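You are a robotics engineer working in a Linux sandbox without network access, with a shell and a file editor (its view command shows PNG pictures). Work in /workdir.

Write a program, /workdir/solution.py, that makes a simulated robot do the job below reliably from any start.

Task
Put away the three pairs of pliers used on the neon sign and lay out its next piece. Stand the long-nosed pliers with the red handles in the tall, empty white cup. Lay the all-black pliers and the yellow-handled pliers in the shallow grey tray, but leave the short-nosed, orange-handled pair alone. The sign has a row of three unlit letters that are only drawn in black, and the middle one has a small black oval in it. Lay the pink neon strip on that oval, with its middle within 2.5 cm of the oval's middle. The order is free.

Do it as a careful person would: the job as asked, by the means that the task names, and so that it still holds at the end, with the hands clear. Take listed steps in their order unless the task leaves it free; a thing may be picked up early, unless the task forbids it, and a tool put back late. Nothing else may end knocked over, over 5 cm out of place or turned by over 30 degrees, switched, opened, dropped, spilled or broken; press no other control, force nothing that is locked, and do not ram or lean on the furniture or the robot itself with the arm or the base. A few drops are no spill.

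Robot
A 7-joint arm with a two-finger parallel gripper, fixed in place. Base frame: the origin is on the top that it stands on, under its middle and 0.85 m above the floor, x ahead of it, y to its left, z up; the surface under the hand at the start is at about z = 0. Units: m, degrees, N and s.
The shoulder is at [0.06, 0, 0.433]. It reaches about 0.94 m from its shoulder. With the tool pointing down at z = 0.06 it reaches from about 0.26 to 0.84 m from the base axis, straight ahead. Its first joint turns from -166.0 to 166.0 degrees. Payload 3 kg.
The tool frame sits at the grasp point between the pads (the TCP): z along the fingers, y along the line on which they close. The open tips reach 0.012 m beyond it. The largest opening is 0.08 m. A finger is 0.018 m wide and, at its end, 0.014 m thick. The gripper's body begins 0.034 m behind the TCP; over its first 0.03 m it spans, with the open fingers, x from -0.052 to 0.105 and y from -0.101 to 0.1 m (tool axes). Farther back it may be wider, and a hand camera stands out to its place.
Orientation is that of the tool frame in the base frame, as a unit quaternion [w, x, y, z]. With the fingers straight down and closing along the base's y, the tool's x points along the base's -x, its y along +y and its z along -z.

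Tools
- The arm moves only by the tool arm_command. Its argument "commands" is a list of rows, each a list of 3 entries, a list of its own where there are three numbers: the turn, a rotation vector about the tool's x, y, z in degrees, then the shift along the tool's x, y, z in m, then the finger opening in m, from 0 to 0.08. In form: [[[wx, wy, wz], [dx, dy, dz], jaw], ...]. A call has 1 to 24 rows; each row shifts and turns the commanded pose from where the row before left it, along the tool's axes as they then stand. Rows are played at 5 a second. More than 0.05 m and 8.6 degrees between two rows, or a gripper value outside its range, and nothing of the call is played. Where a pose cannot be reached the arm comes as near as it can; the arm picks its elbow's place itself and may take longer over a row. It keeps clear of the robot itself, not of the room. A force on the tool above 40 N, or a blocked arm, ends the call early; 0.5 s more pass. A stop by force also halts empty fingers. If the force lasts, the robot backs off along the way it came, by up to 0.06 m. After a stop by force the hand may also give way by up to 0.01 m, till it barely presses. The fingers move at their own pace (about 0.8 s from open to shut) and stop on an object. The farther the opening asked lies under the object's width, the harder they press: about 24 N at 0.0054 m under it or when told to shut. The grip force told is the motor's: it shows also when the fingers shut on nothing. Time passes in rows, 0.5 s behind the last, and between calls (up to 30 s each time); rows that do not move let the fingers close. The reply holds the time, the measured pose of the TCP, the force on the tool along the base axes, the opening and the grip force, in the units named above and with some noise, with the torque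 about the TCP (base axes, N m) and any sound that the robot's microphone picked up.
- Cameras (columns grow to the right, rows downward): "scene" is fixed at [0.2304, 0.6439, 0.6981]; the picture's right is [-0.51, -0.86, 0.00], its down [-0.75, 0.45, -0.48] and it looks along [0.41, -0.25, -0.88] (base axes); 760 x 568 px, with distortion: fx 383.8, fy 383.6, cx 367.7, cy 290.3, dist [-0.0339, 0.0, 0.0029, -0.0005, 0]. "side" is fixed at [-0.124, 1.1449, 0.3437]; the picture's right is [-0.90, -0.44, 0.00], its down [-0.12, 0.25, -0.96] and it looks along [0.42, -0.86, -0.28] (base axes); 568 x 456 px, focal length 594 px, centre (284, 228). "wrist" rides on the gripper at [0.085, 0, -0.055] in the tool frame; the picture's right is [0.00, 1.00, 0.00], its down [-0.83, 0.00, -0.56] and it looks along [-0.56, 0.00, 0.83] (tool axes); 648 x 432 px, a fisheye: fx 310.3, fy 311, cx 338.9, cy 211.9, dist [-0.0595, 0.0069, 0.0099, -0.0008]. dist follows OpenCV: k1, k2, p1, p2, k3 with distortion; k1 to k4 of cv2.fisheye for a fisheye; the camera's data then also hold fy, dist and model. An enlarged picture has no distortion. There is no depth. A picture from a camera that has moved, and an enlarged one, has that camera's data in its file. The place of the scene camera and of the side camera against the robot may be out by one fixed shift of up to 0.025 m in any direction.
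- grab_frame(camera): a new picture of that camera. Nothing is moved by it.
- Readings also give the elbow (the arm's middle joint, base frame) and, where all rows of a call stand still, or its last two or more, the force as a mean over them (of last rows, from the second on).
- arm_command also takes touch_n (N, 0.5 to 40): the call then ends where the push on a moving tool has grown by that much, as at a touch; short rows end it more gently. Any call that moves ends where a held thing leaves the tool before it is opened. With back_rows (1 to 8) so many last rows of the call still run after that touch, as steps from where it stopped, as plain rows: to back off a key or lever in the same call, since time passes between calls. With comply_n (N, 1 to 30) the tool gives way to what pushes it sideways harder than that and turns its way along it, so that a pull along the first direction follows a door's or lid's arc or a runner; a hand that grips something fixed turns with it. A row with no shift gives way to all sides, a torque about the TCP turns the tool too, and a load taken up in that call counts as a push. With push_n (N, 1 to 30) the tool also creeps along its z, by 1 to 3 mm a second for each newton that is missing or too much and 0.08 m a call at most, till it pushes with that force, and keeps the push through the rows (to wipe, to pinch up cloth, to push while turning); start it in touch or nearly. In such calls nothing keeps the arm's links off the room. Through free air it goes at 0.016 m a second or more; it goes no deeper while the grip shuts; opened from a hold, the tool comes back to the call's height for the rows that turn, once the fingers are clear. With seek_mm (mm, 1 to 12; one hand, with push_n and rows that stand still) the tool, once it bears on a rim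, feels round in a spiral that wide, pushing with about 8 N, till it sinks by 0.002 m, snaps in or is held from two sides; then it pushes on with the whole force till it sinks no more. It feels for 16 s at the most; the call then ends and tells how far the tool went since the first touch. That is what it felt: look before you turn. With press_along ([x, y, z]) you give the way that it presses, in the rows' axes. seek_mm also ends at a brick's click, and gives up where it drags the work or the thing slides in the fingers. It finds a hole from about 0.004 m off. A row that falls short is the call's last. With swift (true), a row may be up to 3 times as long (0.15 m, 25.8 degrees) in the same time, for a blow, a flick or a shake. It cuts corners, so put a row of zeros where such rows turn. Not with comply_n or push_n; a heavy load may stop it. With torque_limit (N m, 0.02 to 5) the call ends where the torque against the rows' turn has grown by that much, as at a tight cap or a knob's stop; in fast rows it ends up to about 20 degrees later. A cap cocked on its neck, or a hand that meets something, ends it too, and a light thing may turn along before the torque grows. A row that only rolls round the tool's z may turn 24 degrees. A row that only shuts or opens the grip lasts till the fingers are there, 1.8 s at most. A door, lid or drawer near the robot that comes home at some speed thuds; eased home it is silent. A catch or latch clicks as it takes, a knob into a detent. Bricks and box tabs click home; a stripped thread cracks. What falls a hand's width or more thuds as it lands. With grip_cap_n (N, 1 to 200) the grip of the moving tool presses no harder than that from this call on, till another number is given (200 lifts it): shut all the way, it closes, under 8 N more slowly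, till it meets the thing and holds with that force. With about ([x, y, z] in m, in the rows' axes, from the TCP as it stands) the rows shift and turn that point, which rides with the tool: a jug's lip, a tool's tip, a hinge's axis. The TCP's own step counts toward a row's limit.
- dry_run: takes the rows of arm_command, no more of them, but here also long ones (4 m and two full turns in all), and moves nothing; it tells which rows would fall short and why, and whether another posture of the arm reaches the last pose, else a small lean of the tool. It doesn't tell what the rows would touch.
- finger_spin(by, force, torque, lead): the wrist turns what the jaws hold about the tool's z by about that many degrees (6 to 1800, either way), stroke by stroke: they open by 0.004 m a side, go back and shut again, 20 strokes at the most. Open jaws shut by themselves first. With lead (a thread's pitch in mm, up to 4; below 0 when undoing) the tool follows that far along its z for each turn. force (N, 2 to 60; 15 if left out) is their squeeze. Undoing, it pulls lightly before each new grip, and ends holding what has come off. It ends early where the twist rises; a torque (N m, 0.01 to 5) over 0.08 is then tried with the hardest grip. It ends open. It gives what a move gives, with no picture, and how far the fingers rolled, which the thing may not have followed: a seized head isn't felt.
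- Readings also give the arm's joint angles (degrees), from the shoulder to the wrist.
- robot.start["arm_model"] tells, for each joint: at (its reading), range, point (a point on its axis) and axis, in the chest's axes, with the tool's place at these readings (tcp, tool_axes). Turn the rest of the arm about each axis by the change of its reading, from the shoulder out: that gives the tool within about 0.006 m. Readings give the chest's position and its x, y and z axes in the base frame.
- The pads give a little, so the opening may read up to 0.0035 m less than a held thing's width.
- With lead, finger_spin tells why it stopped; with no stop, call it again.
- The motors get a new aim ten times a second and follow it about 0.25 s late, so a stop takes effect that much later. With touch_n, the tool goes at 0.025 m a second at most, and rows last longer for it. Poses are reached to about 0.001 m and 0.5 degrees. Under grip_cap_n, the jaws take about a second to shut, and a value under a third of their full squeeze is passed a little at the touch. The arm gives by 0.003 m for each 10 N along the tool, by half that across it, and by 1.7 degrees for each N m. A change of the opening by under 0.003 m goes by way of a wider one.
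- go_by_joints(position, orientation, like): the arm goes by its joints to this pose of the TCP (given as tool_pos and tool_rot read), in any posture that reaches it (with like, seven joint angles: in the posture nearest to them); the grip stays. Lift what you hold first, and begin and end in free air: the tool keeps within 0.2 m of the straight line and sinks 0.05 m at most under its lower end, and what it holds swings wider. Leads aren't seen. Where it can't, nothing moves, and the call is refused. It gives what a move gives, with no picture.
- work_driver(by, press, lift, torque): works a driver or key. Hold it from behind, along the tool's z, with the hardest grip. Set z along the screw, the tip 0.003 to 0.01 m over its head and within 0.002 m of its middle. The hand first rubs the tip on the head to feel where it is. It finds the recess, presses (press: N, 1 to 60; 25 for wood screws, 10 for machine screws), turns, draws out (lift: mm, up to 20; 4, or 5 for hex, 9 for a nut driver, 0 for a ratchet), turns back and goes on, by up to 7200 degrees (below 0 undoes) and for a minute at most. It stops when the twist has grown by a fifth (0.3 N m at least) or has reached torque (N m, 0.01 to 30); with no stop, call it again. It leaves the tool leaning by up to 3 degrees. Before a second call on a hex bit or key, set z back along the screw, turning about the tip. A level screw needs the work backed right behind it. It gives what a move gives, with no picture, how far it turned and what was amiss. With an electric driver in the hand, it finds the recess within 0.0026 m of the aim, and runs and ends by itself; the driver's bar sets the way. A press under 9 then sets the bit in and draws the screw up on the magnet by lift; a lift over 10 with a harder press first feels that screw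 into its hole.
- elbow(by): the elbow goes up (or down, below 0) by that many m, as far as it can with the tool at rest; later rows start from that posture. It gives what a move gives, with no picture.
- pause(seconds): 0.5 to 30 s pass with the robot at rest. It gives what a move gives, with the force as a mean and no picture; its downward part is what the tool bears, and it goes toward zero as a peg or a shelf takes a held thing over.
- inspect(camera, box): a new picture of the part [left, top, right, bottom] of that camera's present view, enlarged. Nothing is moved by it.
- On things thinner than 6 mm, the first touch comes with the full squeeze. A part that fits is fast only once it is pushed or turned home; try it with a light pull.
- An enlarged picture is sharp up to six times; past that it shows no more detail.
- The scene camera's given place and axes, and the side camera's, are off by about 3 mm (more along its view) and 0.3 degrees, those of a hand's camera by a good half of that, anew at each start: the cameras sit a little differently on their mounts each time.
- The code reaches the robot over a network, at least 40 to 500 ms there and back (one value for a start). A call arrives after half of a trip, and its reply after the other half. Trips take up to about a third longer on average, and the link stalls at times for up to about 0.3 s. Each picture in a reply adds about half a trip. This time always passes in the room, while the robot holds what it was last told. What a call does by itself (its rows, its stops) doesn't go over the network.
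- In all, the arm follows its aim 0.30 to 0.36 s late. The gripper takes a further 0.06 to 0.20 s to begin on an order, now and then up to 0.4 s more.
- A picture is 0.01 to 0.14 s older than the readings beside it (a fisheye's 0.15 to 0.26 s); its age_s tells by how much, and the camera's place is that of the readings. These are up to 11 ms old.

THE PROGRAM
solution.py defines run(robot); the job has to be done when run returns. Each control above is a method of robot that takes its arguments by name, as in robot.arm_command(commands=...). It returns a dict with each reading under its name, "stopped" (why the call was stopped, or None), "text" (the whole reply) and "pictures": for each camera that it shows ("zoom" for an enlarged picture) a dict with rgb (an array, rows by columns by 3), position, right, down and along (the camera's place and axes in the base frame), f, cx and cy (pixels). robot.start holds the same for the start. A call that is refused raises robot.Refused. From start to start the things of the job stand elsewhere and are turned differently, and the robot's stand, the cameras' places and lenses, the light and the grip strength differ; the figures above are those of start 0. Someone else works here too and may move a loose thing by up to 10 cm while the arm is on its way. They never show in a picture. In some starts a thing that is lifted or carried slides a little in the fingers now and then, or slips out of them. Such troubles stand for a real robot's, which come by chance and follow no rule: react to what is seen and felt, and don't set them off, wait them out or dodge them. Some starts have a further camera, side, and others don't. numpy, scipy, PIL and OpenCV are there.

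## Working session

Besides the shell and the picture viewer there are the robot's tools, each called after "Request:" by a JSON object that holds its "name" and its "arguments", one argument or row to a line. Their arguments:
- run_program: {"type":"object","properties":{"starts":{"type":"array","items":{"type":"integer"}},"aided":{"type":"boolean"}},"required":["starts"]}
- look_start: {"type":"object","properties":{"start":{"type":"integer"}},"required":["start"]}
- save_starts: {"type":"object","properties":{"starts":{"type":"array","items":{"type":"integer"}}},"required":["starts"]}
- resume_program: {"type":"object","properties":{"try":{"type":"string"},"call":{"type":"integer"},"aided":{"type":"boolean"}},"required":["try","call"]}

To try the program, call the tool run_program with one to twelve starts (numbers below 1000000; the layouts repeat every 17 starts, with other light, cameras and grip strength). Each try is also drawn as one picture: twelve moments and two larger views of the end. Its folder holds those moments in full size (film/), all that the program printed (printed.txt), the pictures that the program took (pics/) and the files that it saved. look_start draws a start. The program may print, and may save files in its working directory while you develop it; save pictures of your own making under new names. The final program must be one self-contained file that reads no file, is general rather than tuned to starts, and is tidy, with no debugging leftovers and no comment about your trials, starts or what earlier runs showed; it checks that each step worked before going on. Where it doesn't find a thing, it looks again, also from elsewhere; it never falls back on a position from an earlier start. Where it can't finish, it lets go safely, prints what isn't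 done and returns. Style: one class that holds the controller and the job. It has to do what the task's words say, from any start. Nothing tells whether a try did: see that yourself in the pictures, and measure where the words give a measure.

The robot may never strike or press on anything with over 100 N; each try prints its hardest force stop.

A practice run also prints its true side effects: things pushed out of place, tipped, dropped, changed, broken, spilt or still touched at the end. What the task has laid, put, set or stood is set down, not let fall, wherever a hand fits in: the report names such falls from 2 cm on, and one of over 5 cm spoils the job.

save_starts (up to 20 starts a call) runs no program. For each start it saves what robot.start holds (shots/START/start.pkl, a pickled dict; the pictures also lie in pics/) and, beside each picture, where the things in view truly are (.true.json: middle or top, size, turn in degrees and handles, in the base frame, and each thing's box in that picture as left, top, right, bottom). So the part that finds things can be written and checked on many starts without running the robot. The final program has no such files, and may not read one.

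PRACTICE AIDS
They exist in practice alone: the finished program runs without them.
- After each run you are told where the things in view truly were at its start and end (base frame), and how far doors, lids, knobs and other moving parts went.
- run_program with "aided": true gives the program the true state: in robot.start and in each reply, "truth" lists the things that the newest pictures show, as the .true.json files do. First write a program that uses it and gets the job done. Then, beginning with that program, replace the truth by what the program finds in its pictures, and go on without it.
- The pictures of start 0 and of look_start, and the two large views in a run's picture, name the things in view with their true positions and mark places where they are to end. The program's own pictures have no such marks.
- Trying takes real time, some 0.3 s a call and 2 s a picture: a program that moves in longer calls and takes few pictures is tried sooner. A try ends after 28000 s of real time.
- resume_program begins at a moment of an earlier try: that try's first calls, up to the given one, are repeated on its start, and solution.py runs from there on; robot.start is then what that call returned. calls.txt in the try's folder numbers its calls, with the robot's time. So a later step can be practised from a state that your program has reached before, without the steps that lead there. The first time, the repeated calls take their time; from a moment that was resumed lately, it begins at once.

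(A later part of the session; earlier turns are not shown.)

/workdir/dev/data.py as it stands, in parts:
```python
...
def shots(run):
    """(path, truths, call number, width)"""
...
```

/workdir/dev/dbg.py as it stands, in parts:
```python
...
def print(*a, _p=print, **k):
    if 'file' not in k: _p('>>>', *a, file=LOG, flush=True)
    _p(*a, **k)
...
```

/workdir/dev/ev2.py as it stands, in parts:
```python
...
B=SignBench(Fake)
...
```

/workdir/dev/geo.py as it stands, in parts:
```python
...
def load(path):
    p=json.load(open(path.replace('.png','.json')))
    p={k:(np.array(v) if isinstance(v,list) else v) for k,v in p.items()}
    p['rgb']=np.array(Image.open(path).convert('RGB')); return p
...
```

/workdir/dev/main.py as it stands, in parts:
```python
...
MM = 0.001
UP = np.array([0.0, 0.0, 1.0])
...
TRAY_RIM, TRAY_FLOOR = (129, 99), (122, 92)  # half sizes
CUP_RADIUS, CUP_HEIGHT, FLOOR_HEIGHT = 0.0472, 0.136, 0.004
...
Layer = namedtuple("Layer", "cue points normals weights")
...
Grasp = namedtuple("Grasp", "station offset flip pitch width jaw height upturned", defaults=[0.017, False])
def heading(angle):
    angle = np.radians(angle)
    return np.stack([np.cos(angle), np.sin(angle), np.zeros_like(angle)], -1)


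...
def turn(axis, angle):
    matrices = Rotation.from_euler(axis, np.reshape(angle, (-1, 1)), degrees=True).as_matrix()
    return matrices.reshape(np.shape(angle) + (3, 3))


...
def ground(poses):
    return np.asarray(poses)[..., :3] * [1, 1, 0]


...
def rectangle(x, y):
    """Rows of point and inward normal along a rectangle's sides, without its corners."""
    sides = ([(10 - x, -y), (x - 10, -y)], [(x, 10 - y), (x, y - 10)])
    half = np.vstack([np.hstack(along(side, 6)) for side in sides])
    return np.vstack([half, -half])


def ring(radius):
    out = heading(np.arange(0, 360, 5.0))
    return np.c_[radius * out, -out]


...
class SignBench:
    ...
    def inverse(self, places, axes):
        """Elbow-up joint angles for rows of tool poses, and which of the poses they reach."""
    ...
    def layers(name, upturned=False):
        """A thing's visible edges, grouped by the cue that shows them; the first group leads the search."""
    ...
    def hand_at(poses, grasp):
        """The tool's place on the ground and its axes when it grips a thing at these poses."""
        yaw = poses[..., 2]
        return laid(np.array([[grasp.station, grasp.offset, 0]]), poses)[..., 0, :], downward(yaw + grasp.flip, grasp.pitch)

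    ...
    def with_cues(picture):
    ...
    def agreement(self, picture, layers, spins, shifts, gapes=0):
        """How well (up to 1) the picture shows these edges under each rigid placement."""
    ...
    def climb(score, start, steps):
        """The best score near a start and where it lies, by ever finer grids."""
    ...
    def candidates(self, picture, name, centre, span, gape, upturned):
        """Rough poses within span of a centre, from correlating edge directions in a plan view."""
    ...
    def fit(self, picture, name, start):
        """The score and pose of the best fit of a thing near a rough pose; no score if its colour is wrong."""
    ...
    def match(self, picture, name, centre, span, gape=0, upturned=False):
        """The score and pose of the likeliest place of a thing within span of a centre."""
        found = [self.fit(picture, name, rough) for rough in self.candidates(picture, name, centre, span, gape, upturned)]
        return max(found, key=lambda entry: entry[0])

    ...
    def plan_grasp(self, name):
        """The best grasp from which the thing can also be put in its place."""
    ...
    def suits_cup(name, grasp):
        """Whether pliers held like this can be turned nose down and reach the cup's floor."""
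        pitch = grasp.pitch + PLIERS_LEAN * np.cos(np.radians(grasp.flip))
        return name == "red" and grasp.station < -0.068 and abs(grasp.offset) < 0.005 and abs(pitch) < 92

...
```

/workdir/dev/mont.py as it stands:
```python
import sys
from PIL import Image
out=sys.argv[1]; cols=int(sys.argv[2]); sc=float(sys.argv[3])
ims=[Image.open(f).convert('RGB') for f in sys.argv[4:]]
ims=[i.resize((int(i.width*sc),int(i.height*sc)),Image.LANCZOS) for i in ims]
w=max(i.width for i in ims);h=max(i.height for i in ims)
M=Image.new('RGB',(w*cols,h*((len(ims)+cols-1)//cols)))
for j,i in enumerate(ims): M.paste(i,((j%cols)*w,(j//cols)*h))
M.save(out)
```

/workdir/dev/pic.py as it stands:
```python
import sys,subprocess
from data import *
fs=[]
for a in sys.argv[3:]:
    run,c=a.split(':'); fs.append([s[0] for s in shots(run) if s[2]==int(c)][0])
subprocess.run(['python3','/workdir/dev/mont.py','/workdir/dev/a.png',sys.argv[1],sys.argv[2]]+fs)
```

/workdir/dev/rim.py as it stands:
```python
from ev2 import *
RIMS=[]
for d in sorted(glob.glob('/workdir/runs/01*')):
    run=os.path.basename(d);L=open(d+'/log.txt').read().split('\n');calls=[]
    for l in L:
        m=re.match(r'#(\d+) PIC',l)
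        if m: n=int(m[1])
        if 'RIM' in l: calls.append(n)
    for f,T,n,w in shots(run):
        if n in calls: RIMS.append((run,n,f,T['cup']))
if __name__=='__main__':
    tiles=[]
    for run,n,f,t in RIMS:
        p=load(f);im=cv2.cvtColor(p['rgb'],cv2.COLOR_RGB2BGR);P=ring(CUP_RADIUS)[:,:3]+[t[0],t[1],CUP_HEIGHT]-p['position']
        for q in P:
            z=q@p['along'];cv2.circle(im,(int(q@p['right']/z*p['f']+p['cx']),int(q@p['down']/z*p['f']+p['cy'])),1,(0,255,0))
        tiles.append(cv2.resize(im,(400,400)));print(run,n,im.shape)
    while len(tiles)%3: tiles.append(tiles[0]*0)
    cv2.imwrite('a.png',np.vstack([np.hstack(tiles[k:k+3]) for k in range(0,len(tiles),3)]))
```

Request:
{"name": "run_program", "arguments": {
  "starts": [3,10,11,12,13,14,15,16],
  "aided": true
}}

```text
start 3: the program ran to its end; ended at 690 s after 295 calls; force stops 0; side effects: pliers yellow was dropped, not set down; picture: runs/014_start3/film.png
truly, at the start (base frame, m): long nose pliers middle [0.45, 0.056, 0.009], turned -104.0 degrees; white pen cup top [0.015, 0.635, 0.004], turned 35.0 degrees; black side pliers middle [0.528, 0.043, 0.009], turned 87.0 degrees; tray for cut strokes top [0.413, 0.7, 0.003], turned 90.0 degrees; yellow and black pliers middle [0.578, -0.029, 0.009], turned 113.0 degrees; pink neon piece middle [0.397, 0.378, 0.01], turned 90.0 degrees; upper letter outline top [0.485, 0.242, 0.004], turned 90.0 degrees; length of soft neon flex middle [0.186, 0.289, 0.005]; neon sign middle [0.622, 0.226, 0.008], turned 90.0 degrees; moving handle of the long nose pliers middle [0.471, 0.072, 0.009], turned to 0.0 degrees (shut 0.0, open 32.0); segment middle [0.669, 0.214, 0.01], turned to 0.0 degrees (shut -60.0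, open 60.0); segment middle [0.668, 0.204, 0.01], turned to 0.0 degrees (shut -60.0, open 60.0); neon flex coil middle [0.706, 0.569, 0.039], turned 90.0 degrees; segment middle [0.667, 0.194, 0.01], turned to 0.0 degrees (shut -60.0, open 60.0); longer bendable neon piece middle [0.666, 0.182, 0.01], turned 84.0 degrees; moving handle of the black side pliers middle [0.51, 0.044, 0.009], turned to 0.0 degrees (shut 0.0, open 32.0)
truly, at the end (base frame, m): long nose pliers middle [0.01, 0.628, 0.082], turned 1.0 degrees; white pen cup top [0.017, 0.635, 0.004], turned 34.0 degrees; black side pliers middle [0.432, 0.687, 0.009], turned -151.0 degrees; tray for cut strokes top [0.413, 0.7, 0.003], turned 90.0 degrees; yellow and black pliers middle [0.412, 0.735, 0.009], turned -135.0 degrees; pink neon piece middle [0.491, 0.22, 0.01], turned 31.0 degrees; upper letter outline top [0.485, 0.242, 0.004], turned 90.0 degrees; moving handle of the long nose pliers middle [0.0, 0.643, 0.1], turned to -0.0 degrees (shut 0.0, open 32.0); marker pen middle [0.23, 0.85, 0.009], turned 170.0 degrees
truly, parts that move: moving handle of the long nose pliers turns from 0 (shut) to 32 (open) degrees: 0 at the start, 0 to 0 on the way, -0 at the end; segment turns from -60 (shut) to 60 (open) degrees: 0 at the start, 0 to 0 on the way, 0 at the end; segment turns from -60 (shut) to 60 (open) degrees: 0 at the start, 0 to 0 on the way, 0 at the end; segment turns from -60 (shut) to 60 (open) degrees: 0 at the start, 0 to 0 on the way, 0 at the end; moving handle of the black side pliers turns from 0 (shut) to 32 (open) degrees: 0 at the start, 0 to 0.1 on the way, 0.1 at the end; moving handle of the yellow and black pliers turns from 0 (shut) to 32 (open) degrees: -0 at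 the start, -0 to 3.7 on the way, 3.7 at the end; segment turns from -60 (shut) to 60 (open) degrees: -0 at the start, -0 to -0 on the way, -0 at the end; segment turns from -60 (shut) to 60 (open) degrees: -0 at the start, -0 to -0 on the way, -0 at the end
black pliers into the tray: it slipped out of the fingers
yellow pliers into the tray: it slipped out of the fingers
yellow pliers into the tray: the fingers did not get round it
yellow pliers into the tray: the fingers did not get round it
yellow pliers into the tray: the fingers did not get round it
yellow pliers into the tray: the fingers did not get round it
yellow pliers into the tray: the fingers did not get round it
yellow pliers into the tray: the fingers did not get round it
yellow pliers into the tray: the fingers did not get round it
All done.

start 10: the program ran to its end; ended at 407 s after 173 calls; force stops 0; side effects: none; picture: runs/014_start10/film.png
truly, at the start (base frame, m): long nose pliers middle [0.45, 0.056, 0.009], turned -104.0 degrees; white pen cup top [0.094, 0.47, 0.004], turned -32.0 degrees; black side pliers middle [0.528, 0.043, 0.009], turned 87.0 degrees; tray for cut strokes top [0.413, 0.7, 0.003], turned 90.0 degrees; yellow and black pliers middle [0.578, -0.029, 0.009], turned 113.0 degrees; pink neon piece middle [0.397, 0.378, 0.01], turned 90.0 degrees; upper letter outline top [0.485, 0.242, 0.004], turned 90.0 degrees; length of soft neon flex middle [0.186, 0.289, 0.005]; marker pen middle [0.23, 0.85, 0.009], turned 170.0 degrees
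truly, at the end (base frame, m): long nose pliers middle [0.088, 0.468, 0.082], turned -24.0 degrees; white pen cup top [0.096, 0.469, 0.004], turned -32.0 degrees; black side pliers middle [0.434, 0.682, 0.009], turned -151.0 degrees; tray for cut strokes top [0.412, 0.7, 0.003], turned 90.0 degrees; yellow and black pliers middle [0.354, 0.7, 0.009], turned 62.0 degrees; pink neon piece middle [0.491, 0.218, 0.01], turned 32.0 degrees; upper letter outline top [0.485, 0.242, 0.004], turned 90.0 degrees; moving handle of the long nose pliers middle [0.086, 0.486, 0.101], turned to -0.0 degrees (shut 0.0, open 32.0); length of soft neon flex middle [0.186, 0.289, 0.005]
truly, parts that move: moving handle of the black side pliers turns from 0 (shut) to 32 (open) degrees: 0 at the start, 0 to 0 on the way, 0 at the end; moving handle of the long nose pliers turns from 0 (shut) to 32 (open) degrees: 0 at the start, 0 to 0 on the way, -0 at the end; segment turns from -60 (shut) to 60 (open) degrees: 0 at the start, 0 to 0 on the way, 0 at the end; moving handle of the yellow and black pliers turns from 0 (shut) to 32 (open) degrees: -0 at the start, -0 to -0 on the way, -0 at the end; segment turns from -60 (shut) to 60 (open) degrees: 0 at the start, 0 to 0 on the way, 0 at the end; segment turns from -60 (shut) to 60 (open) degrees: 0 at the start, 0 to 0 on the way, 0 at the end; segment turns from -60 (shut) to 60 (open) degrees: -0 at the start, -0 to -0 on the way, -0 at the end; segment turns from -60 (shut) to 60 (open) degrees: -0 at the start, -0 to -0 on the way, -0 at the end
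red pliers into the cup: the fingers did not get round it
All done.

start 11: the program ran to its end; ended at 338 s after 157 calls; force stops 0; side effects: none; picture: runs/014_start11/film.png
truly, at the start (base frame, m): long nose pliers middle [0.45, 0.106, 0.009], turned -104.0 degrees; white pen cup top [0.159, 0.692, 0.004], turned 98.0 degrees; black side pliers middle [0.528, 0.093, 0.009], turned 87.0 degrees; tray for cut strokes top [0.413, 0.75, 0.003], turned 90.0 degrees; yellow and black pliers middle [0.578, 0.021, 0.009], turned 113.0 degrees; pink neon piece middle [0.397, 0.428, 0.01], turned 90.0 degrees; upper letter outline top [0.485, 0.292, 0.004], turned 90.0 degrees; soldering iron middle [0.398, -0.123, 0.107], turned -54.0 degrees; temperature dial middle [0.436, -0.179, 0.066], turned to 180.0 degrees (shut 0.0, open 270.0); moving handle of the yellow and black pliers middle [0.563, 0.008, 0.009], turned to -0.0 degrees (shut 0.0, open 32.0); soldering station switch middle [0.454, -0.168, 0.037], turned to 12.0 degrees (shut -12.0, open 12.0); moving handle of the black side pliers middle [0.51, 0.094, 0.009], turned to 0.0 degrees (shut 0.0, open 32.0); shorter bendable neon piece middle [0.654, -0.028, 0.01], turned -10.0 degrees; glue bottle middle [0.65, 0.1, 0.044], turned 110.0 degrees; moving handle of the long nose pliers middle [0.471, 0.122, 0.009], turned to 0.0 degrees (shut 0.0, open 32.0); soldering station middle [0.382, -0.17, 0.057], turned 119.0 degrees
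truly, at the end (base frame, m): long nose pliers middle [0.151, 0.684, 0.083], turned -13.0 degrees; white pen cup top [0.16, 0.692, 0.004], turned 98.0 degrees; black side pliers middle [0.438, 0.725, 0.009], turned -151.0 degrees; tray for cut strokes top [0.413, 0.75, 0.003], turned 90.0 degrees; yellow and black pliers middle [0.338, 0.735, 0.009], turned -117.0 degrees; pink neon piece middle [0.495, 0.267, 0.01], turned 33.0 degrees; upper letter outline top [0.485, 0.292, 0.004], turned 90.0 degrees; moving handle of the long nose pliers middle [0.146, 0.704, 0.1], turned to 4.0 degrees (shut 0.0, open 32.0); moving handle of the yellow and black pliers middle [0.358, 0.731, 0.009], turned to -0.0 degrees (shut 0.0, open 32.0); marker pen middle [0.23, 0.9, 0.009], turned 170.0 degrees; moving handle of the black side pliers middle [0.447, 0.709, 0.009], turned to 0.0 degrees (shut 0.0, open 32.0)
truly, parts that move: temperature dial turns from 0 (shut) to 270 (open) degrees: 180 at the start, 180 to 180 on the way, 180 at the end; moving handle of the yellow and black pliers turns from 0 (shut) to 32 (open) degrees: -0 at the start, -0 to -0 on the way, -0 at the end; soldering station switch turns from -12 (shut) to 12 (open) degrees: 12 at the start, 12 to 12 on the way, 12 at the end; moving handle of the black side pliers turns from 0 (shut) to 32 (open) degrees: 0 at the start, 0 to 0 on the way, 0 at the end; moving handle of the long nose pliers turns from 0 (shut) to 32 (open) degrees: 0 at the start, 0 to 4 on the way, 4 at the end; segment turns from -60 (shut) to 60 (open) degrees: 0 at the start, 0 to 0 on the way, 0 at the end; segment turns from -60 (shut) to 60 (open) degrees: 0 at the start, 0 to 0 on the way, 0 at the end; segment turns from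 -60 (shut) to 60 (open) degrees: 0 at the start, 0 to 0 on the way, 0 at the end
All done.

start 12: the program ran to its end; ended at 693 s after 294 calls; force stops 0; side effects: none; picture: runs/014_start12/film.png
truly, at the start (base frame, m): long nose pliers middle [0.45, 0.006, 0.009], turned -104.0 degrees; white pen cup top [0.03, 0.577, 0.004], turned 178.0 degrees; black side pliers middle [0.528, -0.007, 0.009], turned 87.0 degrees; tray for cut strokes top [0.412, 0.65, 0.003], turned 90.0 degrees; yellow and black pliers middle [0.578, -0.079, 0.009], turned 113.0 degrees; pink neon piece middle [0.397, 0.328, 0.01], turned 90.0 degrees; upper letter outline top [0.485, 0.193, 0.004], turned 90.0 degrees; length of soft neon flex middle [0.186, 0.24, 0.005]; moving handle of the long nose pliers middle [0.471, 0.022, 0.009], turned to 0.0 degrees (shut 0.0, open 32.0); neon sign middle [0.622, 0.176, 0.008], turned 90.0 degrees
truly, at the end (base frame, m): long nose pliers middle [0.025, 0.566, 0.082], turned -2.0 degrees; white pen cup top [0.032, 0.576, 0.004], turned 177.0 degrees; black side pliers middle [0.404, 0.648, 0.009], turned 28.0 degrees; tray for cut strokes top [0.412, 0.65, 0.003], turned 90.0 degrees; yellow and black pliers middle [0.453, 0.613, 0.009], turned -148.0 degrees; pink neon piece middle [0.496, 0.167, 0.01], turned 35.0 degrees; upper letter outline top [0.485, 0.193, 0.004], turned 90.0 degrees; moving handle of the long nose pliers middle [0.015, 0.582, 0.1], turned to -0.0 degrees (shut 0.0, open 32.0); marker pen middle [0.23, 0.8, 0.009], turned 170.0 degrees
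truly, parts that move: moving handle of the long nose pliers turns from 0 (shut) to 32 (open) degrees: 0 at the start, 0 to 0.1 on the way, -0 at the end; moving handle of the black side pliers turns from 0 (shut) to 32 (open) degrees: 0 at the start, 0 to 0 on the way, 0 at the end; moving handle of the yellow and black pliers turns from 0 (shut) to 32 (open) degrees: -0 at the start, -0 to -0 on the way, -0 at the end; segment turns from -60 (shut) to 60 (open) degrees: 0 at the start, 0 to 0 on the way, 0 at the end; segment turns from -60 (shut) to 60 (open) degrees: 0 at the start, 0 to 0 on the way, 0 at the end; segment turns from -60 (shut) to 60 (open) degrees: 0 at the start, 0 to 0 on the way, 0 at the end; segment turns from -60 (shut) to 60 (open) degrees: -0 at the start, -0 to -0 on the way, -0 at the end; segment turns from -60 (shut) to 60 (open) degrees: -0 at the start, -0 to -0 on the way, -0 at the end
red pliers into the cup: the fingers did not get round it
red pliers into the cup: the nose did not go into the cup
red pliers into the cup: the nose did not go into the cup
red pliers into the cup: the nose did not go into the cup
red pliers into the cup: the nose did not go into the cup
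red pliers into the cup: the nose did not go into the cup
red pliers into the cup: the nose did not go into the cup
red pliers into the cup: the nose did not go into the cup
All done.

start 13: the program ran to its end; ended at 407 s after 194 calls; force stops 0; side effects: none; picture: runs/014_start13/film.png
truly, at the start (base frame, m): long nose pliers middle [0.45, 0.056, 0.009], turned -104.0 degrees; white pen cup top [0.182, 0.693, 0.004], turned 161.0 degrees; black side pliers middle [0.528, 0.043, 0.009], turned 87.0 degrees; tray for cut strokes top [0.412, 0.7, 0.003], turned 90.0 degrees; yellow and black pliers middle [0.578, -0.029, 0.009], turned 113.0 degrees; pink neon piece middle [0.397, 0.378, 0.01], turned 90.0 degrees; upper letter outline top [0.485, 0.243, 0.004], turned 90.0 degrees; moving handle of the long nose pliers middle [0.471, 0.072, 0.009], turned to 0.0 degrees (shut 0.0, open 32.0); neon sign middle [0.622, 0.226, 0.008], turned 90.0 degrees; segment middle [0.669, 0.215, 0.01], turned to 0.0 degrees (shut -60.0, open 60.0); segment middle [0.668, 0.205, 0.01], turned to 0.0 degrees (shut -60.0, open 60.0); segment middle [0.667, 0.195, 0.01], turned to 0.0 degrees (shut -60.0, open 60.0); longer bendable neon piece middle [0.666, 0.182, 0.01], turned 84.0 degrees; moving handle of the black side pliers middle [0.51, 0.044, 0.009], turned to 0.0 degrees (shut 0.0, open 32.0); glue bottle middle [0.65, 0.05, 0.044], turned 110.0 degrees; moving handle of the yellow and black pliers middle [0.563, -0.042, 0.009], turned to -0.0 degrees (shut 0.0, open 32.0)
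truly, at the end (base frame, m): long nose pliers middle [0.176, 0.692, 0.082], turned -30.0 degrees; white pen cup top [0.185, 0.692, 0.004], turned 161.0 degrees; black side pliers middle [0.429, 0.679, 0.009], turned -151.0 degrees; tray for cut strokes top [0.412, 0.7, 0.003], turned 90.0 degrees; yellow and black pliers middle [0.355, 0.712, 0.009], turned -116.0 degrees; pink neon piece middle [0.491, 0.216, 0.01], turned 34.0 degrees; upper letter outline top [0.485, 0.243, 0.004], turned 90.0 degrees; moving handle of the long nose pliers middle [0.176, 0.71, 0.101], turned to -0.0 degrees (shut 0.0, open 32.0); marker pen middle [0.23, 0.85, 0.009], turned 170.0 degrees; moving handle of the yellow and black pliers middle [0.375, 0.709, 0.009], turned to -0.0 degrees (shut 0.0, open 32.0); small spray bottle trigger middle [0.21, 1.069, 0.18], turned to -0.0 degrees (shut 0.0, open 20.0); moving handle of the black side pliers middle [0.439, 0.663, 0.009], turned to 0.0 degrees (shut 0.0, open 32.0); sponge middle [0.21, 0.98, 0.016]
truly, parts that move: moving handle of the long nose pliers turns from 0 (shut) to 32 (open) degrees: 0 at the start, 0 to 0.5 on the way, -0 at the end; segment turns from -60 (shut) to 60 (open) degrees: 0 at the start, 0 to 0 on the way, 0 at the end; segment turns from -60 (shut) to 60 (open) degrees: 0 at the start, 0 to 0 on the way, 0 at the end; segment turns from -60 (shut) to 60 (open) degrees: 0 at the start, 0 to 0 on the way, 0 at the end; moving handle of the black side pliers turns from 0 (shut) to 32 (open) degrees: 0 at the start, 0 to 0 on the way, 0 at the end; moving handle of the yellow and black pliers turns from 0 (shut) to 32 (open) degrees: -0 at the start, -0 to -0 on the way, -0 at the end; segment turns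 from -60 (shut) to 60 (open) degrees: -0 at the start, -0 to -0 on the way, -0 at the end; segment turns from -60 (shut) to 60 (open) degrees: -0 at the start, -0 to -0 on the way, -0 at the end
red pliers into the cup: the fingers did not get round it
red pliers into the cup: no grasp is sure
All done.

start 14: the program ran to its end; ended at 440 s after 191 calls; force stops 0; side effects: none; picture: runs/014_start14/film.png
truly, at the start (base frame, m): long nose pliers middle [0.45, 0.056, 0.009], turned -104.0 degrees; white pen cup top [0.081, 0.575, 0.004], turned -40.0 degrees; black side pliers middle [0.528, 0.043, 0.009], turned 87.0 degrees; tray for cut strokes top [0.413, 0.7, 0.003], turned 90.0 degrees; yellow and black pliers middle [0.578, -0.029, 0.009], turned 113.0 degrees; pink neon piece middle [0.397, 0.378, 0.01], turned 90.0 degrees; upper letter outline top [0.485, 0.242, 0.004], turned 90.0 degrees; length of soft neon flex middle [0.186, 0.289, 0.005]
truly, at the end (base frame, m): long nose pliers middle [0.074, 0.565, 0.083], turned -5.0 degrees; white pen cup top [0.084, 0.574, 0.004], turned -40.0 degrees; black side pliers middle [0.436, 0.681, 0.009], turned -151.0 degrees; tray for cut strokes top [0.412, 0.7, 0.003], turned 90.0 degrees; yellow and black pliers middle [0.355, 0.696, 0.009], turned 65.0 degrees; pink neon piece middle [0.495, 0.224, 0.01], turned 94.0 degrees; upper letter outline top [0.485, 0.242, 0.004], turned 90.0 degrees; moving handle of the long nose pliers middle [0.065, 0.582, 0.101], turned to -0.0 degrees (shut 0.0, open 32.0); moving handle of the yellow and black pliers middle [0.335, 0.699, 0.009], turned to -0.0 degrees (shut 0.0, open 32.0); marker pen middle [0.23, 0.85, 0.009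], turned 170.0 degrees
truly, parts that move: moving handle of the black side pliers turns from 0 (shut) to 32 (open) degrees: 0 at the start, 0 to 0 on the way, 0 at the end; moving handle of the long nose pliers turns from 0 (shut) to 32 (open) degrees: 0 at the start, 0 to 0 on the way, -0 at the end; segment turns from -60 (shut) to 60 (open) degrees: 0 at the start, 0 to 0 on the way, 0 at the end; moving handle of the yellow and black pliers turns from 0 (shut) to 32 (open) degrees: -0 at the start, -0 to -0 on the way, -0 at the end; segment turns from -60 (shut) to 60 (open) degrees: 0 at the start, 0 to 0 on the way, 0 at the end; segment turns from -60 (shut) to 60 (open) degrees: 0 at the start, 0 to 0 on the way, 0 at the end; segment turns from -60 (shut) to 60 (open) degrees: -0 at the start, -0 to -0 on the way, -0 at the end; segment turns from -60 (shut) to 60 (open) degrees: -0 at the start, -0 to -0 on the way, -0 at the end
yellow pliers into the tray: it slipped out of the fingers
pink strip onto the oval: it slipped out of the fingers
All done.

start 15: the program ran to its end; ended at 333 s after 150 calls; force stops 0; side effects: none; picture: runs/014_start15/film.png
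truly, at the start (base frame, m): long nose pliers middle [0.45, 0.006, 0.009], turned -104.0 degrees; white pen cup top [0.067, 0.562, 0.004], turned 20.0 degrees; black side pliers middle [0.528, -0.007, 0.009], turned 87.0 degrees; tray for cut strokes top [0.412, 0.65, 0.003], turned 90.0 degrees; yellow and black pliers middle [0.578, -0.079, 0.009], turned 113.0 degrees; pink neon piece middle [0.397, 0.328, 0.01], turned 90.0 degrees; upper letter outline top [0.485, 0.193, 0.004], turned 90.0 degrees; length of soft neon flex middle [0.186, 0.24, 0.005]
truly, at the end (base frame, m): long nose pliers middle [0.063, 0.553, 0.082], turned -1.0 degrees; white pen cup top [0.069, 0.562, 0.004], turned 20.0 degrees; black side pliers middle [0.403, 0.645, 0.009], turned 28.0 degrees; tray for cut strokes top [0.412, 0.65, 0.003], turned 90.0 degrees; yellow and black pliers middle [0.492, 0.63, 0.009], turned 60.0 degrees; pink neon piece middle [0.494, 0.17, 0.01], turned 32.0 degrees; upper letter outline top [0.485, 0.193, 0.004], turned 90.0 degrees; moving handle of the long nose pliers middle [0.054, 0.571, 0.101], turned to 3.9 degrees (shut 0.0, open 32.0); marker pen middle [0.23, 0.8, 0.009], turned 170.0 degrees
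truly, parts that move: moving handle of the black side pliers turns from 0 (shut) to 32 (open) degrees: 0 at the start, 0 to 0 on the way, 0 at the end; moving handle of the long nose pliers turns from 0 (shut) to 32 (open) degrees: 0 at the start, 0 to 3.9 on the way, 3.9 at the end; moving handle of the yellow and black pliers turns from 0 (shut) to 32 (open) degrees: -0 at the start, -0 to -0 on the way, -0 at the end; segment turns from -60 (shut) to 60 (open) degrees: 0 at the start, 0 to 0 on the way, 0 at the end; segment turns from -60 (shut) to 60 (open) degrees: 0 at the start, 0 to 0 on the way, 0 at the end; segment turns from -60 (shut) to 60 (open) degrees: -0 at the start, -0 to -0 on the way, -0 at the end; segment turns from -60 (shut) to 60 (open) degrees: 0 at the start, 0 to 0 on the way, 0 at the end; segment turns from -60 (shut) to 60 (open) degrees: 0 at the start, 0 to 0 on the way, 0 at the end
All done.

start 16: the program ran to its end; ended at 474 s after 227 calls; force stops 0; side effects: none; picture: runs/014_start16/film.png
truly, at the start (base frame, m): long nose pliers middle [0.45, 0.056, 0.009], turned -104.0 degrees; white pen cup top [0.083, 0.573, 0.004], turned 179.0 degrees; black side pliers middle [0.528, 0.043, 0.009], turned 87.0 degrees; tray for cut strokes top [0.412, 0.7, 0.003], turned 90.0 degrees; yellow and black pliers middle [0.578, -0.029, 0.009], turned 113.0 degrees; pink neon piece middle [0.397, 0.378, 0.01], turned 90.0 degrees; upper letter outline top [0.485, 0.243, 0.004], turned 90.0 degrees; glue bottle middle [0.65, 0.05, 0.044], turned 110.0 degrees; moving handle of the black side pliers middle [0.51, 0.044, 0.009], turned to 0.0 degrees (shut 0.0, open 32.0); moving handle of the long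 nose pliers middle [0.471, 0.072, 0.009], turned to 0.0 degrees (shut 0.0, open 32.0); longer bendable neon piece middle [0.666, 0.182, 0.01], turned 84.0 degrees; segment middle [0.667, 0.195, 0.01], turned to 0.0 degrees (shut -60.0, open 60.0); segment middle [0.668, 0.205, 0.01], turned to 0.0 degrees (shut -60.0, open 60.0); neon sign middle [0.622, 0.226, 0.008], turned 90.0 degrees; segment middle [0.669, 0.215, 0.01], turned to 0.0 degrees (shut -60.0, open 60.0); moving handle of the yellow and black pliers middle [0.563, -0.042, 0.009], turned to -0.0 degrees (shut 0.0, open 32.0)
truly, at the end (base frame, m): long nose pliers middle [0.082, 0.553, 0.086], turned 64.0 degrees; white pen cup top [0.083, 0.573, 0.004], turned 179.0 degrees; black side pliers middle [0.426, 0.684, 0.009], turned -150.0 degrees; tray for cut strokes top [0.412, 0.7, 0.003], turned 90.0 degrees; yellow and black pliers middle [0.351, 0.71, 0.009], turned 60.0 degrees; pink neon piece middle [0.493, 0.219, 0.01], turned 33.0 degrees; upper letter outline top [0.485, 0.243, 0.004], turned 90.0 degrees; moving handle of the long nose pliers middle [0.084, 0.566, 0.109], turned to 0.0 degrees (shut 0.0, open 32.0); moving handle of the yellow and black pliers middle [0.331, 0.714, 0.009], turned to -0.0 degrees (shut 0.0, open 32.0); marker pen middle [0.23, 0.85, 0.009], turned 170.0 degrees
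truly, parts that move: moving handle of the black side pliers turns from 0 (shut) to 32 (open) degrees: 0 at the start, 0 to 0.5 on the way, 0 at the end; moving handle of the long nose pliers turns from 0 (shut) to 32 (open) degrees: 0 at the start, 0 to 1 on the way, 0 at the end; segment turns from -60 (shut) to 60 (open) degrees: 0 at the start, 0 to 0 on the way, 0 at the end; segment turns from -60 (shut) to 60 (open) degrees: 0 at the start, 0 to 0 on the way, 0 at the end; segment turns from -60 (shut) to 60 (open) degrees: 0 at the start, 0 to 0 on the way, 0 at the end; moving handle of the yellow and black pliers turns from 0 (shut) to 32 (open) degrees: -0 at the start, -0 to -0 on the way, -0 at the end; segment turns from -60 (shut) to 60 (open) degrees: -0 at the start, -0 to -0 on the way, -0 at the end; segment turns from -60 (shut) to 60 (open) degrees: -0 at the start, -0 to -0 on the way, -0 at the end
black pliers into the tray: it slipped out of the fingers
black pliers into the tray: it slipped out of the fingers
red pliers into the cup: it slipped out of the fingers
red pliers into the cup: it slipped out of the fingers
All done.
```

```bash
cd /workdir; sh dev/story.sh 014_start3 58 175 | cut -c1-130 | head -60
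```

```text
    T black [0.431,0.686,0.009,-150.0,0.0]
#60 see tray:0.65@0.413,0.703,180,g0 black:0.87@0.381,0.652,210,g0
DONE? black True
#65 see yellow:0.78@0.562,0.002,111,g0 red:0.96@0.454,0.034,258,g1
GRASP yellow [-0.028,0.0,0.0,0.0,0.0475,0.0576,0.017,0.0]
#70 see yellow:0.68@0.560,-0.000,110,g1
GRASP yellow [-0.028,0.0,0.0,0.0,0.0475,0.0601,0.017,0.0]
#73 touch [0.5702,-0.0268,0.0167]
GAUGE yellow [0.35,0.47] [-0.028,0.0,0.0,0.0,0.0475,0.0547,0.0177,0.0] [0.0119,0.0,0.0,5.026,0.0,0.0,-0.0,0.0]
UNMOVED tray False 0.17
#84 see tray:0.49@0.412,0.705,180,g0 black:0.8@0.384,0.649,212,g0
GAUGE yellow [0.58,0.6] [-0.0161,0.0,0.0,5.026,0.0475,0.0547,0.0177,0.0] [0.001,0.0,0.0,0.0,0.0,0.0,0.0,0.0]
UNMOVED tray False 0.18
#90 arm t=239.7 [0.3647, 0.6839, 0.1118] w 0.0 g28.6 stopped in row 6: the held thing left the tool F[1.3, 0.3, 0.2] 
>>> yellow pliers into the tray: it slipped out of the fingers
    T yellow [0.411,0.735,0.009,-135.0,0.0]
#95 see yellow:0.77@0.389,0.710,221,g3 tray:0.72@0.413,0.703,180,g0 black:0.86@0.381,0.652,210,g0
GRASP yellow [-0.035,0.0,0.0,20.0,0.0493,0.0593,0.017,0.0]
#100 see yellow:0.7@0.390,0.708,220,g4
GRASP yellow [-0.035,0.0,0.0,20.0,0.0493,0.0688,0.017,0.0]
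#103 touch [0.4169,0.7318,0.0289]
>>> yellow pliers into the tray: the fingers did not get round it
#112 see yellow:0.74@0.389,0.711,220,g3 tray:0.84@0.414,0.704,0,g0 black:0.89@0.381,0.652,211,g0
GRASP yellow [-0.028,0.0,0.0,20.0,0.0475,0.0572,0.017,0.0]
#117 see yellow:0.71@0.391,0.708,220,g5
GRASP yellow [-0.028,0.0,0.0,20.0,0.0475,0.0663,0.017,0.0]
#120 touch [0.4119,0.7266,0.0289]
>>> yellow pliers into the tray: the fingers did not get round it
#129 see yellow:0.73@0.391,0.708,223,g2 tray:0.85@0.413,0.704,180,g0 black:0.89@0.381,0.652,211,g0
GRASP yellow [-0.043,0.0,0.0,30.0,0.0502,0.0582,0.017,0.0]
#134 see yellow:0.72@0.390,0.709,220,g4
GRASP yellow [-0.043,0.0,0.0,30.0,0.0502,0.0702,0.017,0.0]
#137 touch [0.4235,0.7366,0.0295]
>>> yellow pliers into the tray: the fingers did not get round it
#147 see yellow:0.71@0.391,0.709,223,g3 tray:0.84@0.413,0.704,180,g0 black:0.88@0.381,0.652,210,g0
GRASP yellow [-0.035,0.0,0.0,20.0,0.0493,0.0573,0.017,0.0]
#152 see yellow:0.68@0.392,0.710,220,g5
GRASP yellow [-0.035,0.0,0.0,20.0,0.0493,0.0652,0.017,0.0]
#155 touch [0.4189,0.7328,0.029]
>>> yellow pliers into the tray: the fingers did not get round it
#165 see yellow:0.72@0.392,0.709,223,g3 tray:0.85@0.414,0.704,0,g0 black:0.88@0.381,0.652,210,g0
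GRASP yellow [-0.028,0.0,180.0,-15.0,0.0475,0.0552,0.017,0.0]
#170 see yellow:0.76@0.389,0.711,221,g3
GRASP yellow [-0.028,0.0,180.0,-15.0,0.0475,0.0596,0.017,0.0]
#173 touch [0.4104,0.7288,0.0285]
```

```bash
cd /workdir; sh dev/story.sh 014_start12 84 260 | grep -v "see cup\|DONE" | cut -c1-130 | head -60
```

```text
    T yellow [0.453,0.612,0.009,-148.0,0.0]
#86 see tray:0.42@0.411,0.648,180,g0 yellow:0.81@0.427,0.587,211,g0
#94 see red:0.95@0.452,-0.017,258,g0
GRASP red [-0.087,0.0,180.0,25.0,0.0455,0.0582,0.017,0.0]
#99 see red:0.95@0.453,-0.019,258,g2
GRASP red [-0.087,0.0,180.0,25.0,0.0455,0.0607,0.017,0.0]
#102 touch [0.4716,0.0662,0.029]
>>> red pliers into the cup: the fingers did not get round it
    T red [0.518,-0.021,0.009,-69.0,0.0]
#115 see red:0.93@0.532,-0.038,294,g1
GRASP red [-0.087,0.0,0.0,0.0,0.0455,0.0591,0.017,0.0]
#120 see red:0.95@0.533,-0.039,293,g1
GRASP red [-0.082,0.0,0.0,0.0,0.0455,0.0595,0.017,0.0]
#123 touch [0.5001,0.037,0.0164]
GAUGE red [0.72,0.9] [-0.082,0.0,0.0,0.0,0.0455,0.053,0.0174,0.0] [-0.001,0.0,0.0,1.8435,0.0,0.0,-0.002,0.0]
RIM 0.4
>>> red pliers into the cup: the nose did not go into the cup
GAUGE red [0.93,0.94] [-0.083,0.0,0.0,1.8435,0.0455,0.053,0.0154,0.0] [0.0008,0.0,0.0,0.0,0.0,0.0,0.0,0.0]
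RIM 0.37
>>> red pliers into the cup: the nose did not go into the cup
GAUGE red [0.93,0.93] [-0.0822,0.0,0.0,1.8435,0.0455,0.053,0.0154,0.0] [0.0,0.0,0.0,0.0,0.0,0.0,0.0,0.0]
RIM 0.43
>>> red pliers into the cup: the nose did not go into the cup
GAUGE red [0.93,0.94] [-0.0822,0.0,0.0,1.8435,0.0455,0.053,0.0154,0.0] [0.0003,0.0,0.0,0.0,0.0,0.0,0.0,0.0]
RIM 0.37
>>> red pliers into the cup: the nose did not go into the cup
GAUGE red [0.93,0.94] [-0.0819,0.0,0.0,1.8435,0.0455,0.053,0.0154,0.0] [0.0,0.0,0.0,0.0,0.0,0.0,0.0,0.0]
RIM 0.45
>>> red pliers into the cup: the nose did not go into the cup
GAUGE red [0.94,0.95] [-0.0819,0.0,0.0,1.8435,0.0455,0.053,0.0154,0.0] [0.0013,0.0,0.0,0.0,0.0,0.0,0.0,0.0]
RIM 0.41
>>> red pliers into the cup: the nose did not go into the cup
GAUGE red [0.95,0.95] [-0.0806,0.0,0.0,1.8435,0.0455,0.053,0.0154,0.0] [0.0,0.0,0.0,0.0,0.0,0.0,0.0,0.0]
RIM 0.46
>>> red pliers into the cup: the nose did not go into the cup
#201 touch [0.4671,0.0673,0.0202]
    T red [0.448,0.009,0.01,-103.0,2.0]
#211 see pink:0.91@0.397,0.328,89,g0
GRASP pink [0.0,-0.0018,0.0,0.0,0.0085,0.0205,0.017,0.0]
#216 see pink:0.92@0.398,0.329,89,g0
GRASP pink [0.0,-0.0018,0.0,0.0,0.0085,0.0205,0.017,0.0]
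#219 touch [0.3991,0.3295,0.0165]
GAUGE pink [0.71,0.78] [0.0,-0.0018,0.0,0.0,0.0085,0.0195,0.0173,0.0] [0.0,0.0,0.0,0.0,0.0,0.0,0.0,0.0]
UNMOVED letter True 0.6
#227 touch [0.4978,0.1654,0.0173]
    T pink [0.496,0.167,0.01,35.0,0.0]
#236 see letter:0.82@0.495,0.169,90,g0 pink:0.89@0.497,0.166,34,g0
#239 see letter:0.81@0.496,0.170,90,g0 pink:0.89@0.498,0.166,34,g0
#243 see tray:0.42@0.411,0.648,180,g0 black:0.92@0.454,0.681,30,g0
#243 see yellow:0.82@0.427,0.587,211,g0
#254 see red:0.94@0.449,-0.015,259,g0 pink:0.9@0.498,0.169,35,g0
GRASP red [-0.087,0.0,180.0,25.0,0.0455,0.0582,0.017,0.0]
#259 see red:0.95@0.451,-0.015,258,g2
GRASP red [-0.087,0.0,180.0,25.0,0.0455,0.0604,0.017,0.0]
```

```bash
cd /workdir/dev; grep -n -B1 "RIM" ../runs/014_start12/log.txt | grep PIC | head -2; grep -h "match tray" ../runs/014_start12/log.txt | head -4 | cut -c1-60; for s in 3 10 11 13 14 15 16; do grep -h "match tray" ../runs/014_start$s/log.txt | awk '{printf "%s ",$4}' | cut -c1-100; echo; done; n=$(grep -B1 "RIM" ../runs/014_start12/log.txt | grep -o '^#[0-9]* PIC' | head -1 | tr -dc 0-9); python3 pic.py 3 0.66 014_start12:$n 014_start12:86 014_start3:112
```

```text
218-#133 PIC
234-#143 PIC
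   match tray 0 0.59 [0.4119, 0.6507, 0.0546, 0.0, 0.0]
   match tray 0 0.51 [0.4183, 0.65, 180.1262, 0.0, 0.0]
   match tray 0 0.42 [0.4109, 0.6484, 180.098, 0.0, 0.0]
   match tray 0 0.42 [0.4109, 0.6484, 0.0789, 0.0, 0.0]
0.35 0.66 0.75 0.65 0.49 0.49 0.49 0.72 0.84 0.85 0.84 0.85 0.84 0.85 0.66 

0.35 0.65 0.64 0.60 0.60 0.60 

0.56 0.66 0.87 0.56 0.56 0.87 0.88 

0.65 0.58 0.54 0.54 0.54 

0.35 0.64 0.64 0.67 0.66 0.67 

0.63 0.52 0.66 0.65 0.65 

0.36 0.72 0.68 0.52 0.53 0.53 
```

View /workdir/dev/a.png

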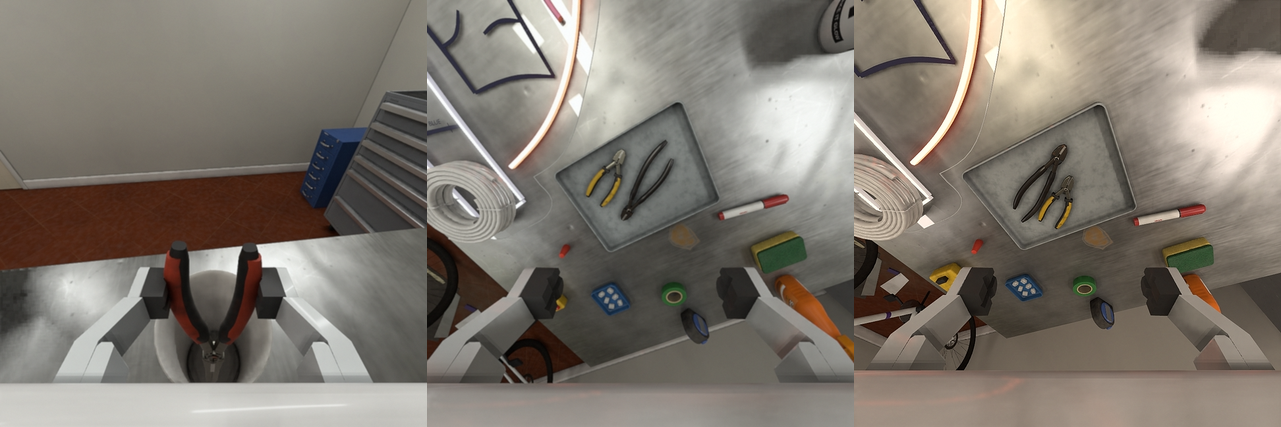

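```bash
cd /workdir/dev; cat > rim3.py <<'E'
from rim import *
rng=np.random.default_rng(0)
for run,n,f,t in RIMS:
    p=B.with_cues(load(f));rim=ring(CUP_RADIUS)
    L=[Layer('lines',rim[:,:3]+CUP_HEIGHT*UP,rim[:,3:],np.ones(len(rim)))]
    sh=np.array(list(product(np.arange(-12,13)*MM,np.arange(-12,13)*MM,(-.002,0,.002))))
    c=np.r_[t[:2],0];s=B.agreement(p,L,np.eye(3),sh+c).max()
    fk=[B.agreement(p,L,np.eye(3),sh+c+rng.uniform(.03,.1)*heading(rng.uniform(0,360))).max() for k in range(8)]
    print(run[1:3]+'/'+run[9:],n,f'{s:.2f}/{max(fk):.2f}',end='; ')
E
OMP_NUM_THREADS=1 python3 rim3.py; echo
cat > tray.py <<'E'
from ev2 import *
TR=[]
for d in sorted(glob.glob('/workdir/runs/01[0234]*')):
    run=os.path.basename(d);k=0;seen=set()
    for f,T,n,w in shots(run):
        if 'tray' not in T or w<0.07: continue
        j=json.load(open(f.replace('.png','.json')));pos=np.array(j['position']);t=T['tray']
        if pos[2]<0.3 or np.linalg.norm(pos[:2]-t[:2])>(0.25 if pos[2]<.5 else .42): continue
        key=(pos[2]>.5,round(pos[0],1) if pos[2]>.5 else 0)
        if key in seen: continue
        seen.add(key);TR.append((run,n,pos[2],B.with_cues(load(f)),np.r_[t[:3],0,0]))
def best(p,L,t):
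    sc=lambda c:B.agreement(p,L,turn('z',(t+c)[:,2]),ground(t+c))
    return B.climb(sc,np.zeros(5),np.array([.0015,.0015,1.2,0,0]))[0]
def lay(cue,h,*parts):
    rows=np.vstack(parts);return Layer(cue,rows[:,:3]+h*UP,rows[:,3:],np.ones(len(rows)))
if __name__=='__main__':
    print(len(TR))
    lo=[x for x in TR if x[2]<.5]
    def show(tag,L):
        s=np.array([best(p,L,t) for _,_,_,p,t in lo]);print(tag,np.percentile(s,[0,20,50,90]).round(2))
    L=B.layers('tray');show('now',L);show('lines',L[:1]);show('light',L[1:])
    for h in (.014,.018,.022):
        for d in (-8,-6,-4,-2,0,2,4): show(f'h{h} d{d}',[lay('lines',h,rectangle(*np.add(TRAY_RIM,d)))])
E
OMP_NUM_THREADS=1 python3 tray.py
```

```text
10/0 92 0.81/0.29; 10/5 183 0.76/0.30; 12/1 227 0.74/0.33; 12/1 237 0.73/0.34; 12/2 172 0.72/0.20; 12/5 131 0.83/0.25; 13/4 99 0.78/0.30; 13/6 175 0.74/0.26; 13/7 99 0.77/0.28; 13/8 99 0.68/0.28; 13/9 98 0.69/0.31; 14/10 122 0.73/0.34; 14/11 106 0.71/0.30; 14/12 133 0.40/0.43; 14/12 143 0.37/0.34; 14/12 153 0.43/0.30; 14/12 163 0.38/0.41; 14/12 173 0.46/0.33; 14/12 183 0.41/0.30; 14/12 193 0.45/0.45; 14/12 272 0.70/0.33; 14/13 142 0.76/0.26; 14/14 120 0.77/0.22; 14/15 99 0.77/0.20; 14/16 176 0.72/0.20; 14/3 244 0.73/0.22; 
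60
now [0.42 0.59 0.65 0.7 ]
lines [0.84 0.88 0.93 0.93]
light [0.22 0.44 0.54 0.62]
h0.014 d-8 [0.76 0.8  0.85 0.89]
h0.014 d-6 [0.82 0.88 0.89 0.91]
h0.014 d-4 [0.83 0.88 0.91 0.94]
h0.014 d-2 [0.85 0.9  0.92 0.96]
h0.014 d0 [0.96 0.96 0.97 0.97]
h0.014 d2 [0.88 0.92 0.96 0.96]
h0.014 d4 [0.73 0.75 0.82 0.89]
h0.018 d-8 [0.81 0.86 0.89 0.9 ]
h0.018 d-6 [0.82 0.84 0.88 0.92]
h0.018 d-4 [0.88 0.9  0.92 0.94]
h0.018 d-2 [0.92 0.96 0.97 0.97]
h0.018 d0 [0.94 0.96 0.96 0.97]
h0.018 d2 [0.77 0.82 0.87 0.96]
h0.018 d4 [0.65 0.69 0.73 0.79]
h0.022 d-8 [0.78 0.8  0.83 0.9 ]
h0.022 d-6 [0.85 0.89 0.91 0.93]
h0.022 d-4 [0.92 0.93 0.94 0.96]
h0.022 d-2 [0.95 0.95 0.96 0.98]
h0.022 d0 [0.84 0.94 0.95 0.96]
h0.022 d2 [0.71 0.76 0.8  0.91]
h0.022 d4 [0.59 0.62 0.67 0.75]
```

```bash
cd /workdir/dev; cat > t5.py <<'E'
from ev2 import *
B.poses={'red':np.array([0.532,-0.038,294,1,0]),'cup':np.array([0.03,0.577,0,0,0])};B.homes={'red':np.array([0.452,-0.017,258,0,0])}
for p in (25,12,0,-15):
    g=Grasp(-0.087,0,180,p,.0455,.0563);pl,ax=B.hand_at(B.poses['red'],g)
    print(p,[ (np.degrees(j).round().astype(int).tolist(),bool(ok)) for z in (0.015,0.275) for j,ok in zip(*B.inverse((pl+z*UP)[None],ax[None]))],B.suits_cup('red',g))
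print(B.plan_grasp('red'))
E
python3 t5.py
cat > tray2.py <<'E'
from tray import *
inner, outer = rectangle(*np.subtract(TRAY_RIM, 1.8)), rectangle(*np.add(TRAY_RIM, 1.8));mid=rectangle(*TRAY_RIM)
def W(L,w): return L._replace(weights=L.weights*w)
li=lay('light',.018,inner*[1,1,1,-1,-1,-1],outer)
T={'now':B.layers('tray'),'B':[lay('lines',.018,inner,outer),W(li,.3)],'C':[lay('lines',.017,mid)],
 'D':[lay('lines',.017,mid),W(lay('lines',.017,rectangle(*np.add(TRAY_RIM,9))),-.5),W(li,.2)],
 'E':[lay('lines',.017,mid),W(lay('lines',.003,rectangle(100,75)),-.5),W(li,.2)]}
tag=sys.argv[1];B.layers=lambda *a:T[tag];tr=[];fa=[];er=[]
for d in ('012_start1','012_start2','012_start5','013_start4','013_start7','013_start8','014_start11','014_start12','014_start13','014_start15','014_start16'):
    S=shots(d);t=[s[1]['tray'] for s in S if 'tray' in s[1]][0];bt=0
    for f,_,n,w in S[:4]:
        p=B.with_cues(load(f));c=ground(p['position'])
        for r in B.candidates(p,'tray',c,0.45,0,0):
            q,pose=B.fit(p,'tray',r)
            if np.linalg.norm(pose[:2]-t[:2])<0.03:
                if q>bt: bt=q;e=np.linalg.norm(pose[:2]-t[:2])
            elif np.linalg.norm(pose[:2]-t[:2])>.1: fa.append(q)
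    tr.append(bt);er.append(e*1e3)
s=[B.match(p,'tray',t,0.05) for _,_,z,p,t in TR if z<.5];e=[np.linalg.norm(x[1][:2]-t[:2])*1e3 for x,(_,_,z,p,t) in zip(s,[x for x in TR if x[2]<.5])]
print(tag,'survey true',np.sort(tr)[[0,1,5]].round(2),'err',np.max(er).round(1),'false',np.sort(fa)[::-1][:4].round(2),'close',np.percentile([x[0] for x in s],[0,20,50]).round(2),'err',np.percentile(e,[50,100]).round(1))
E
nproc; for t in now B C D E; do OMP_NUM_THREADS=1 python3 tray2.py $t & done; wait
```

```text
25 [([51, 54, -33, 139, -9, -5, -76], False), ([10, -3, 0, 150, -45, 36, -66], True)] True
12 [([29, 46, -17, 139, -3, -5, -94], True), ([7, -4, 0, 150, -22, 32, -88], True)] True
0 [([5, 43, 0, 138, 0, -1, -109], True), ([5, -3, 0, 149, 0, 34, -109], True)] True
-15 [([-2, 43, 8, 132, 41, 14, -151], True), ([2, 0, 0, 144, 20, 44, -128], True)] False
Grasp(station=-0.08700000000000001, offset=np.float64(0.0), flip=0, pitch=0, width=np.float64(0.045510805740485036), jaw=np.float64(0.05900502827172846), height=0.017, upturned=False)
2
C survey true [0.92 0.93 0.94] err 7.8 false [0.55 0.55 0.55 0.54] close [0.94 0.96 0.97] err [2.4 5.3]
now survey true [0.59 0.6  0.65] err 5.2 false [0.38 0.37 0.37 0.37] close [0.42 0.59 0.65] err [2.  3.8]
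E survey true [0.63 0.66 0.69] err 15.7 false [0.43 0.43 0.42 0.42] close [0.73 0.76 0.79] err [1.4 3.6]
D survey true [0.55 0.55 0.61] err 5.6 false [0.4  0.4  0.39 0.37] close [0.66 0.69 0.7 ] err [1.5 3.5]
```

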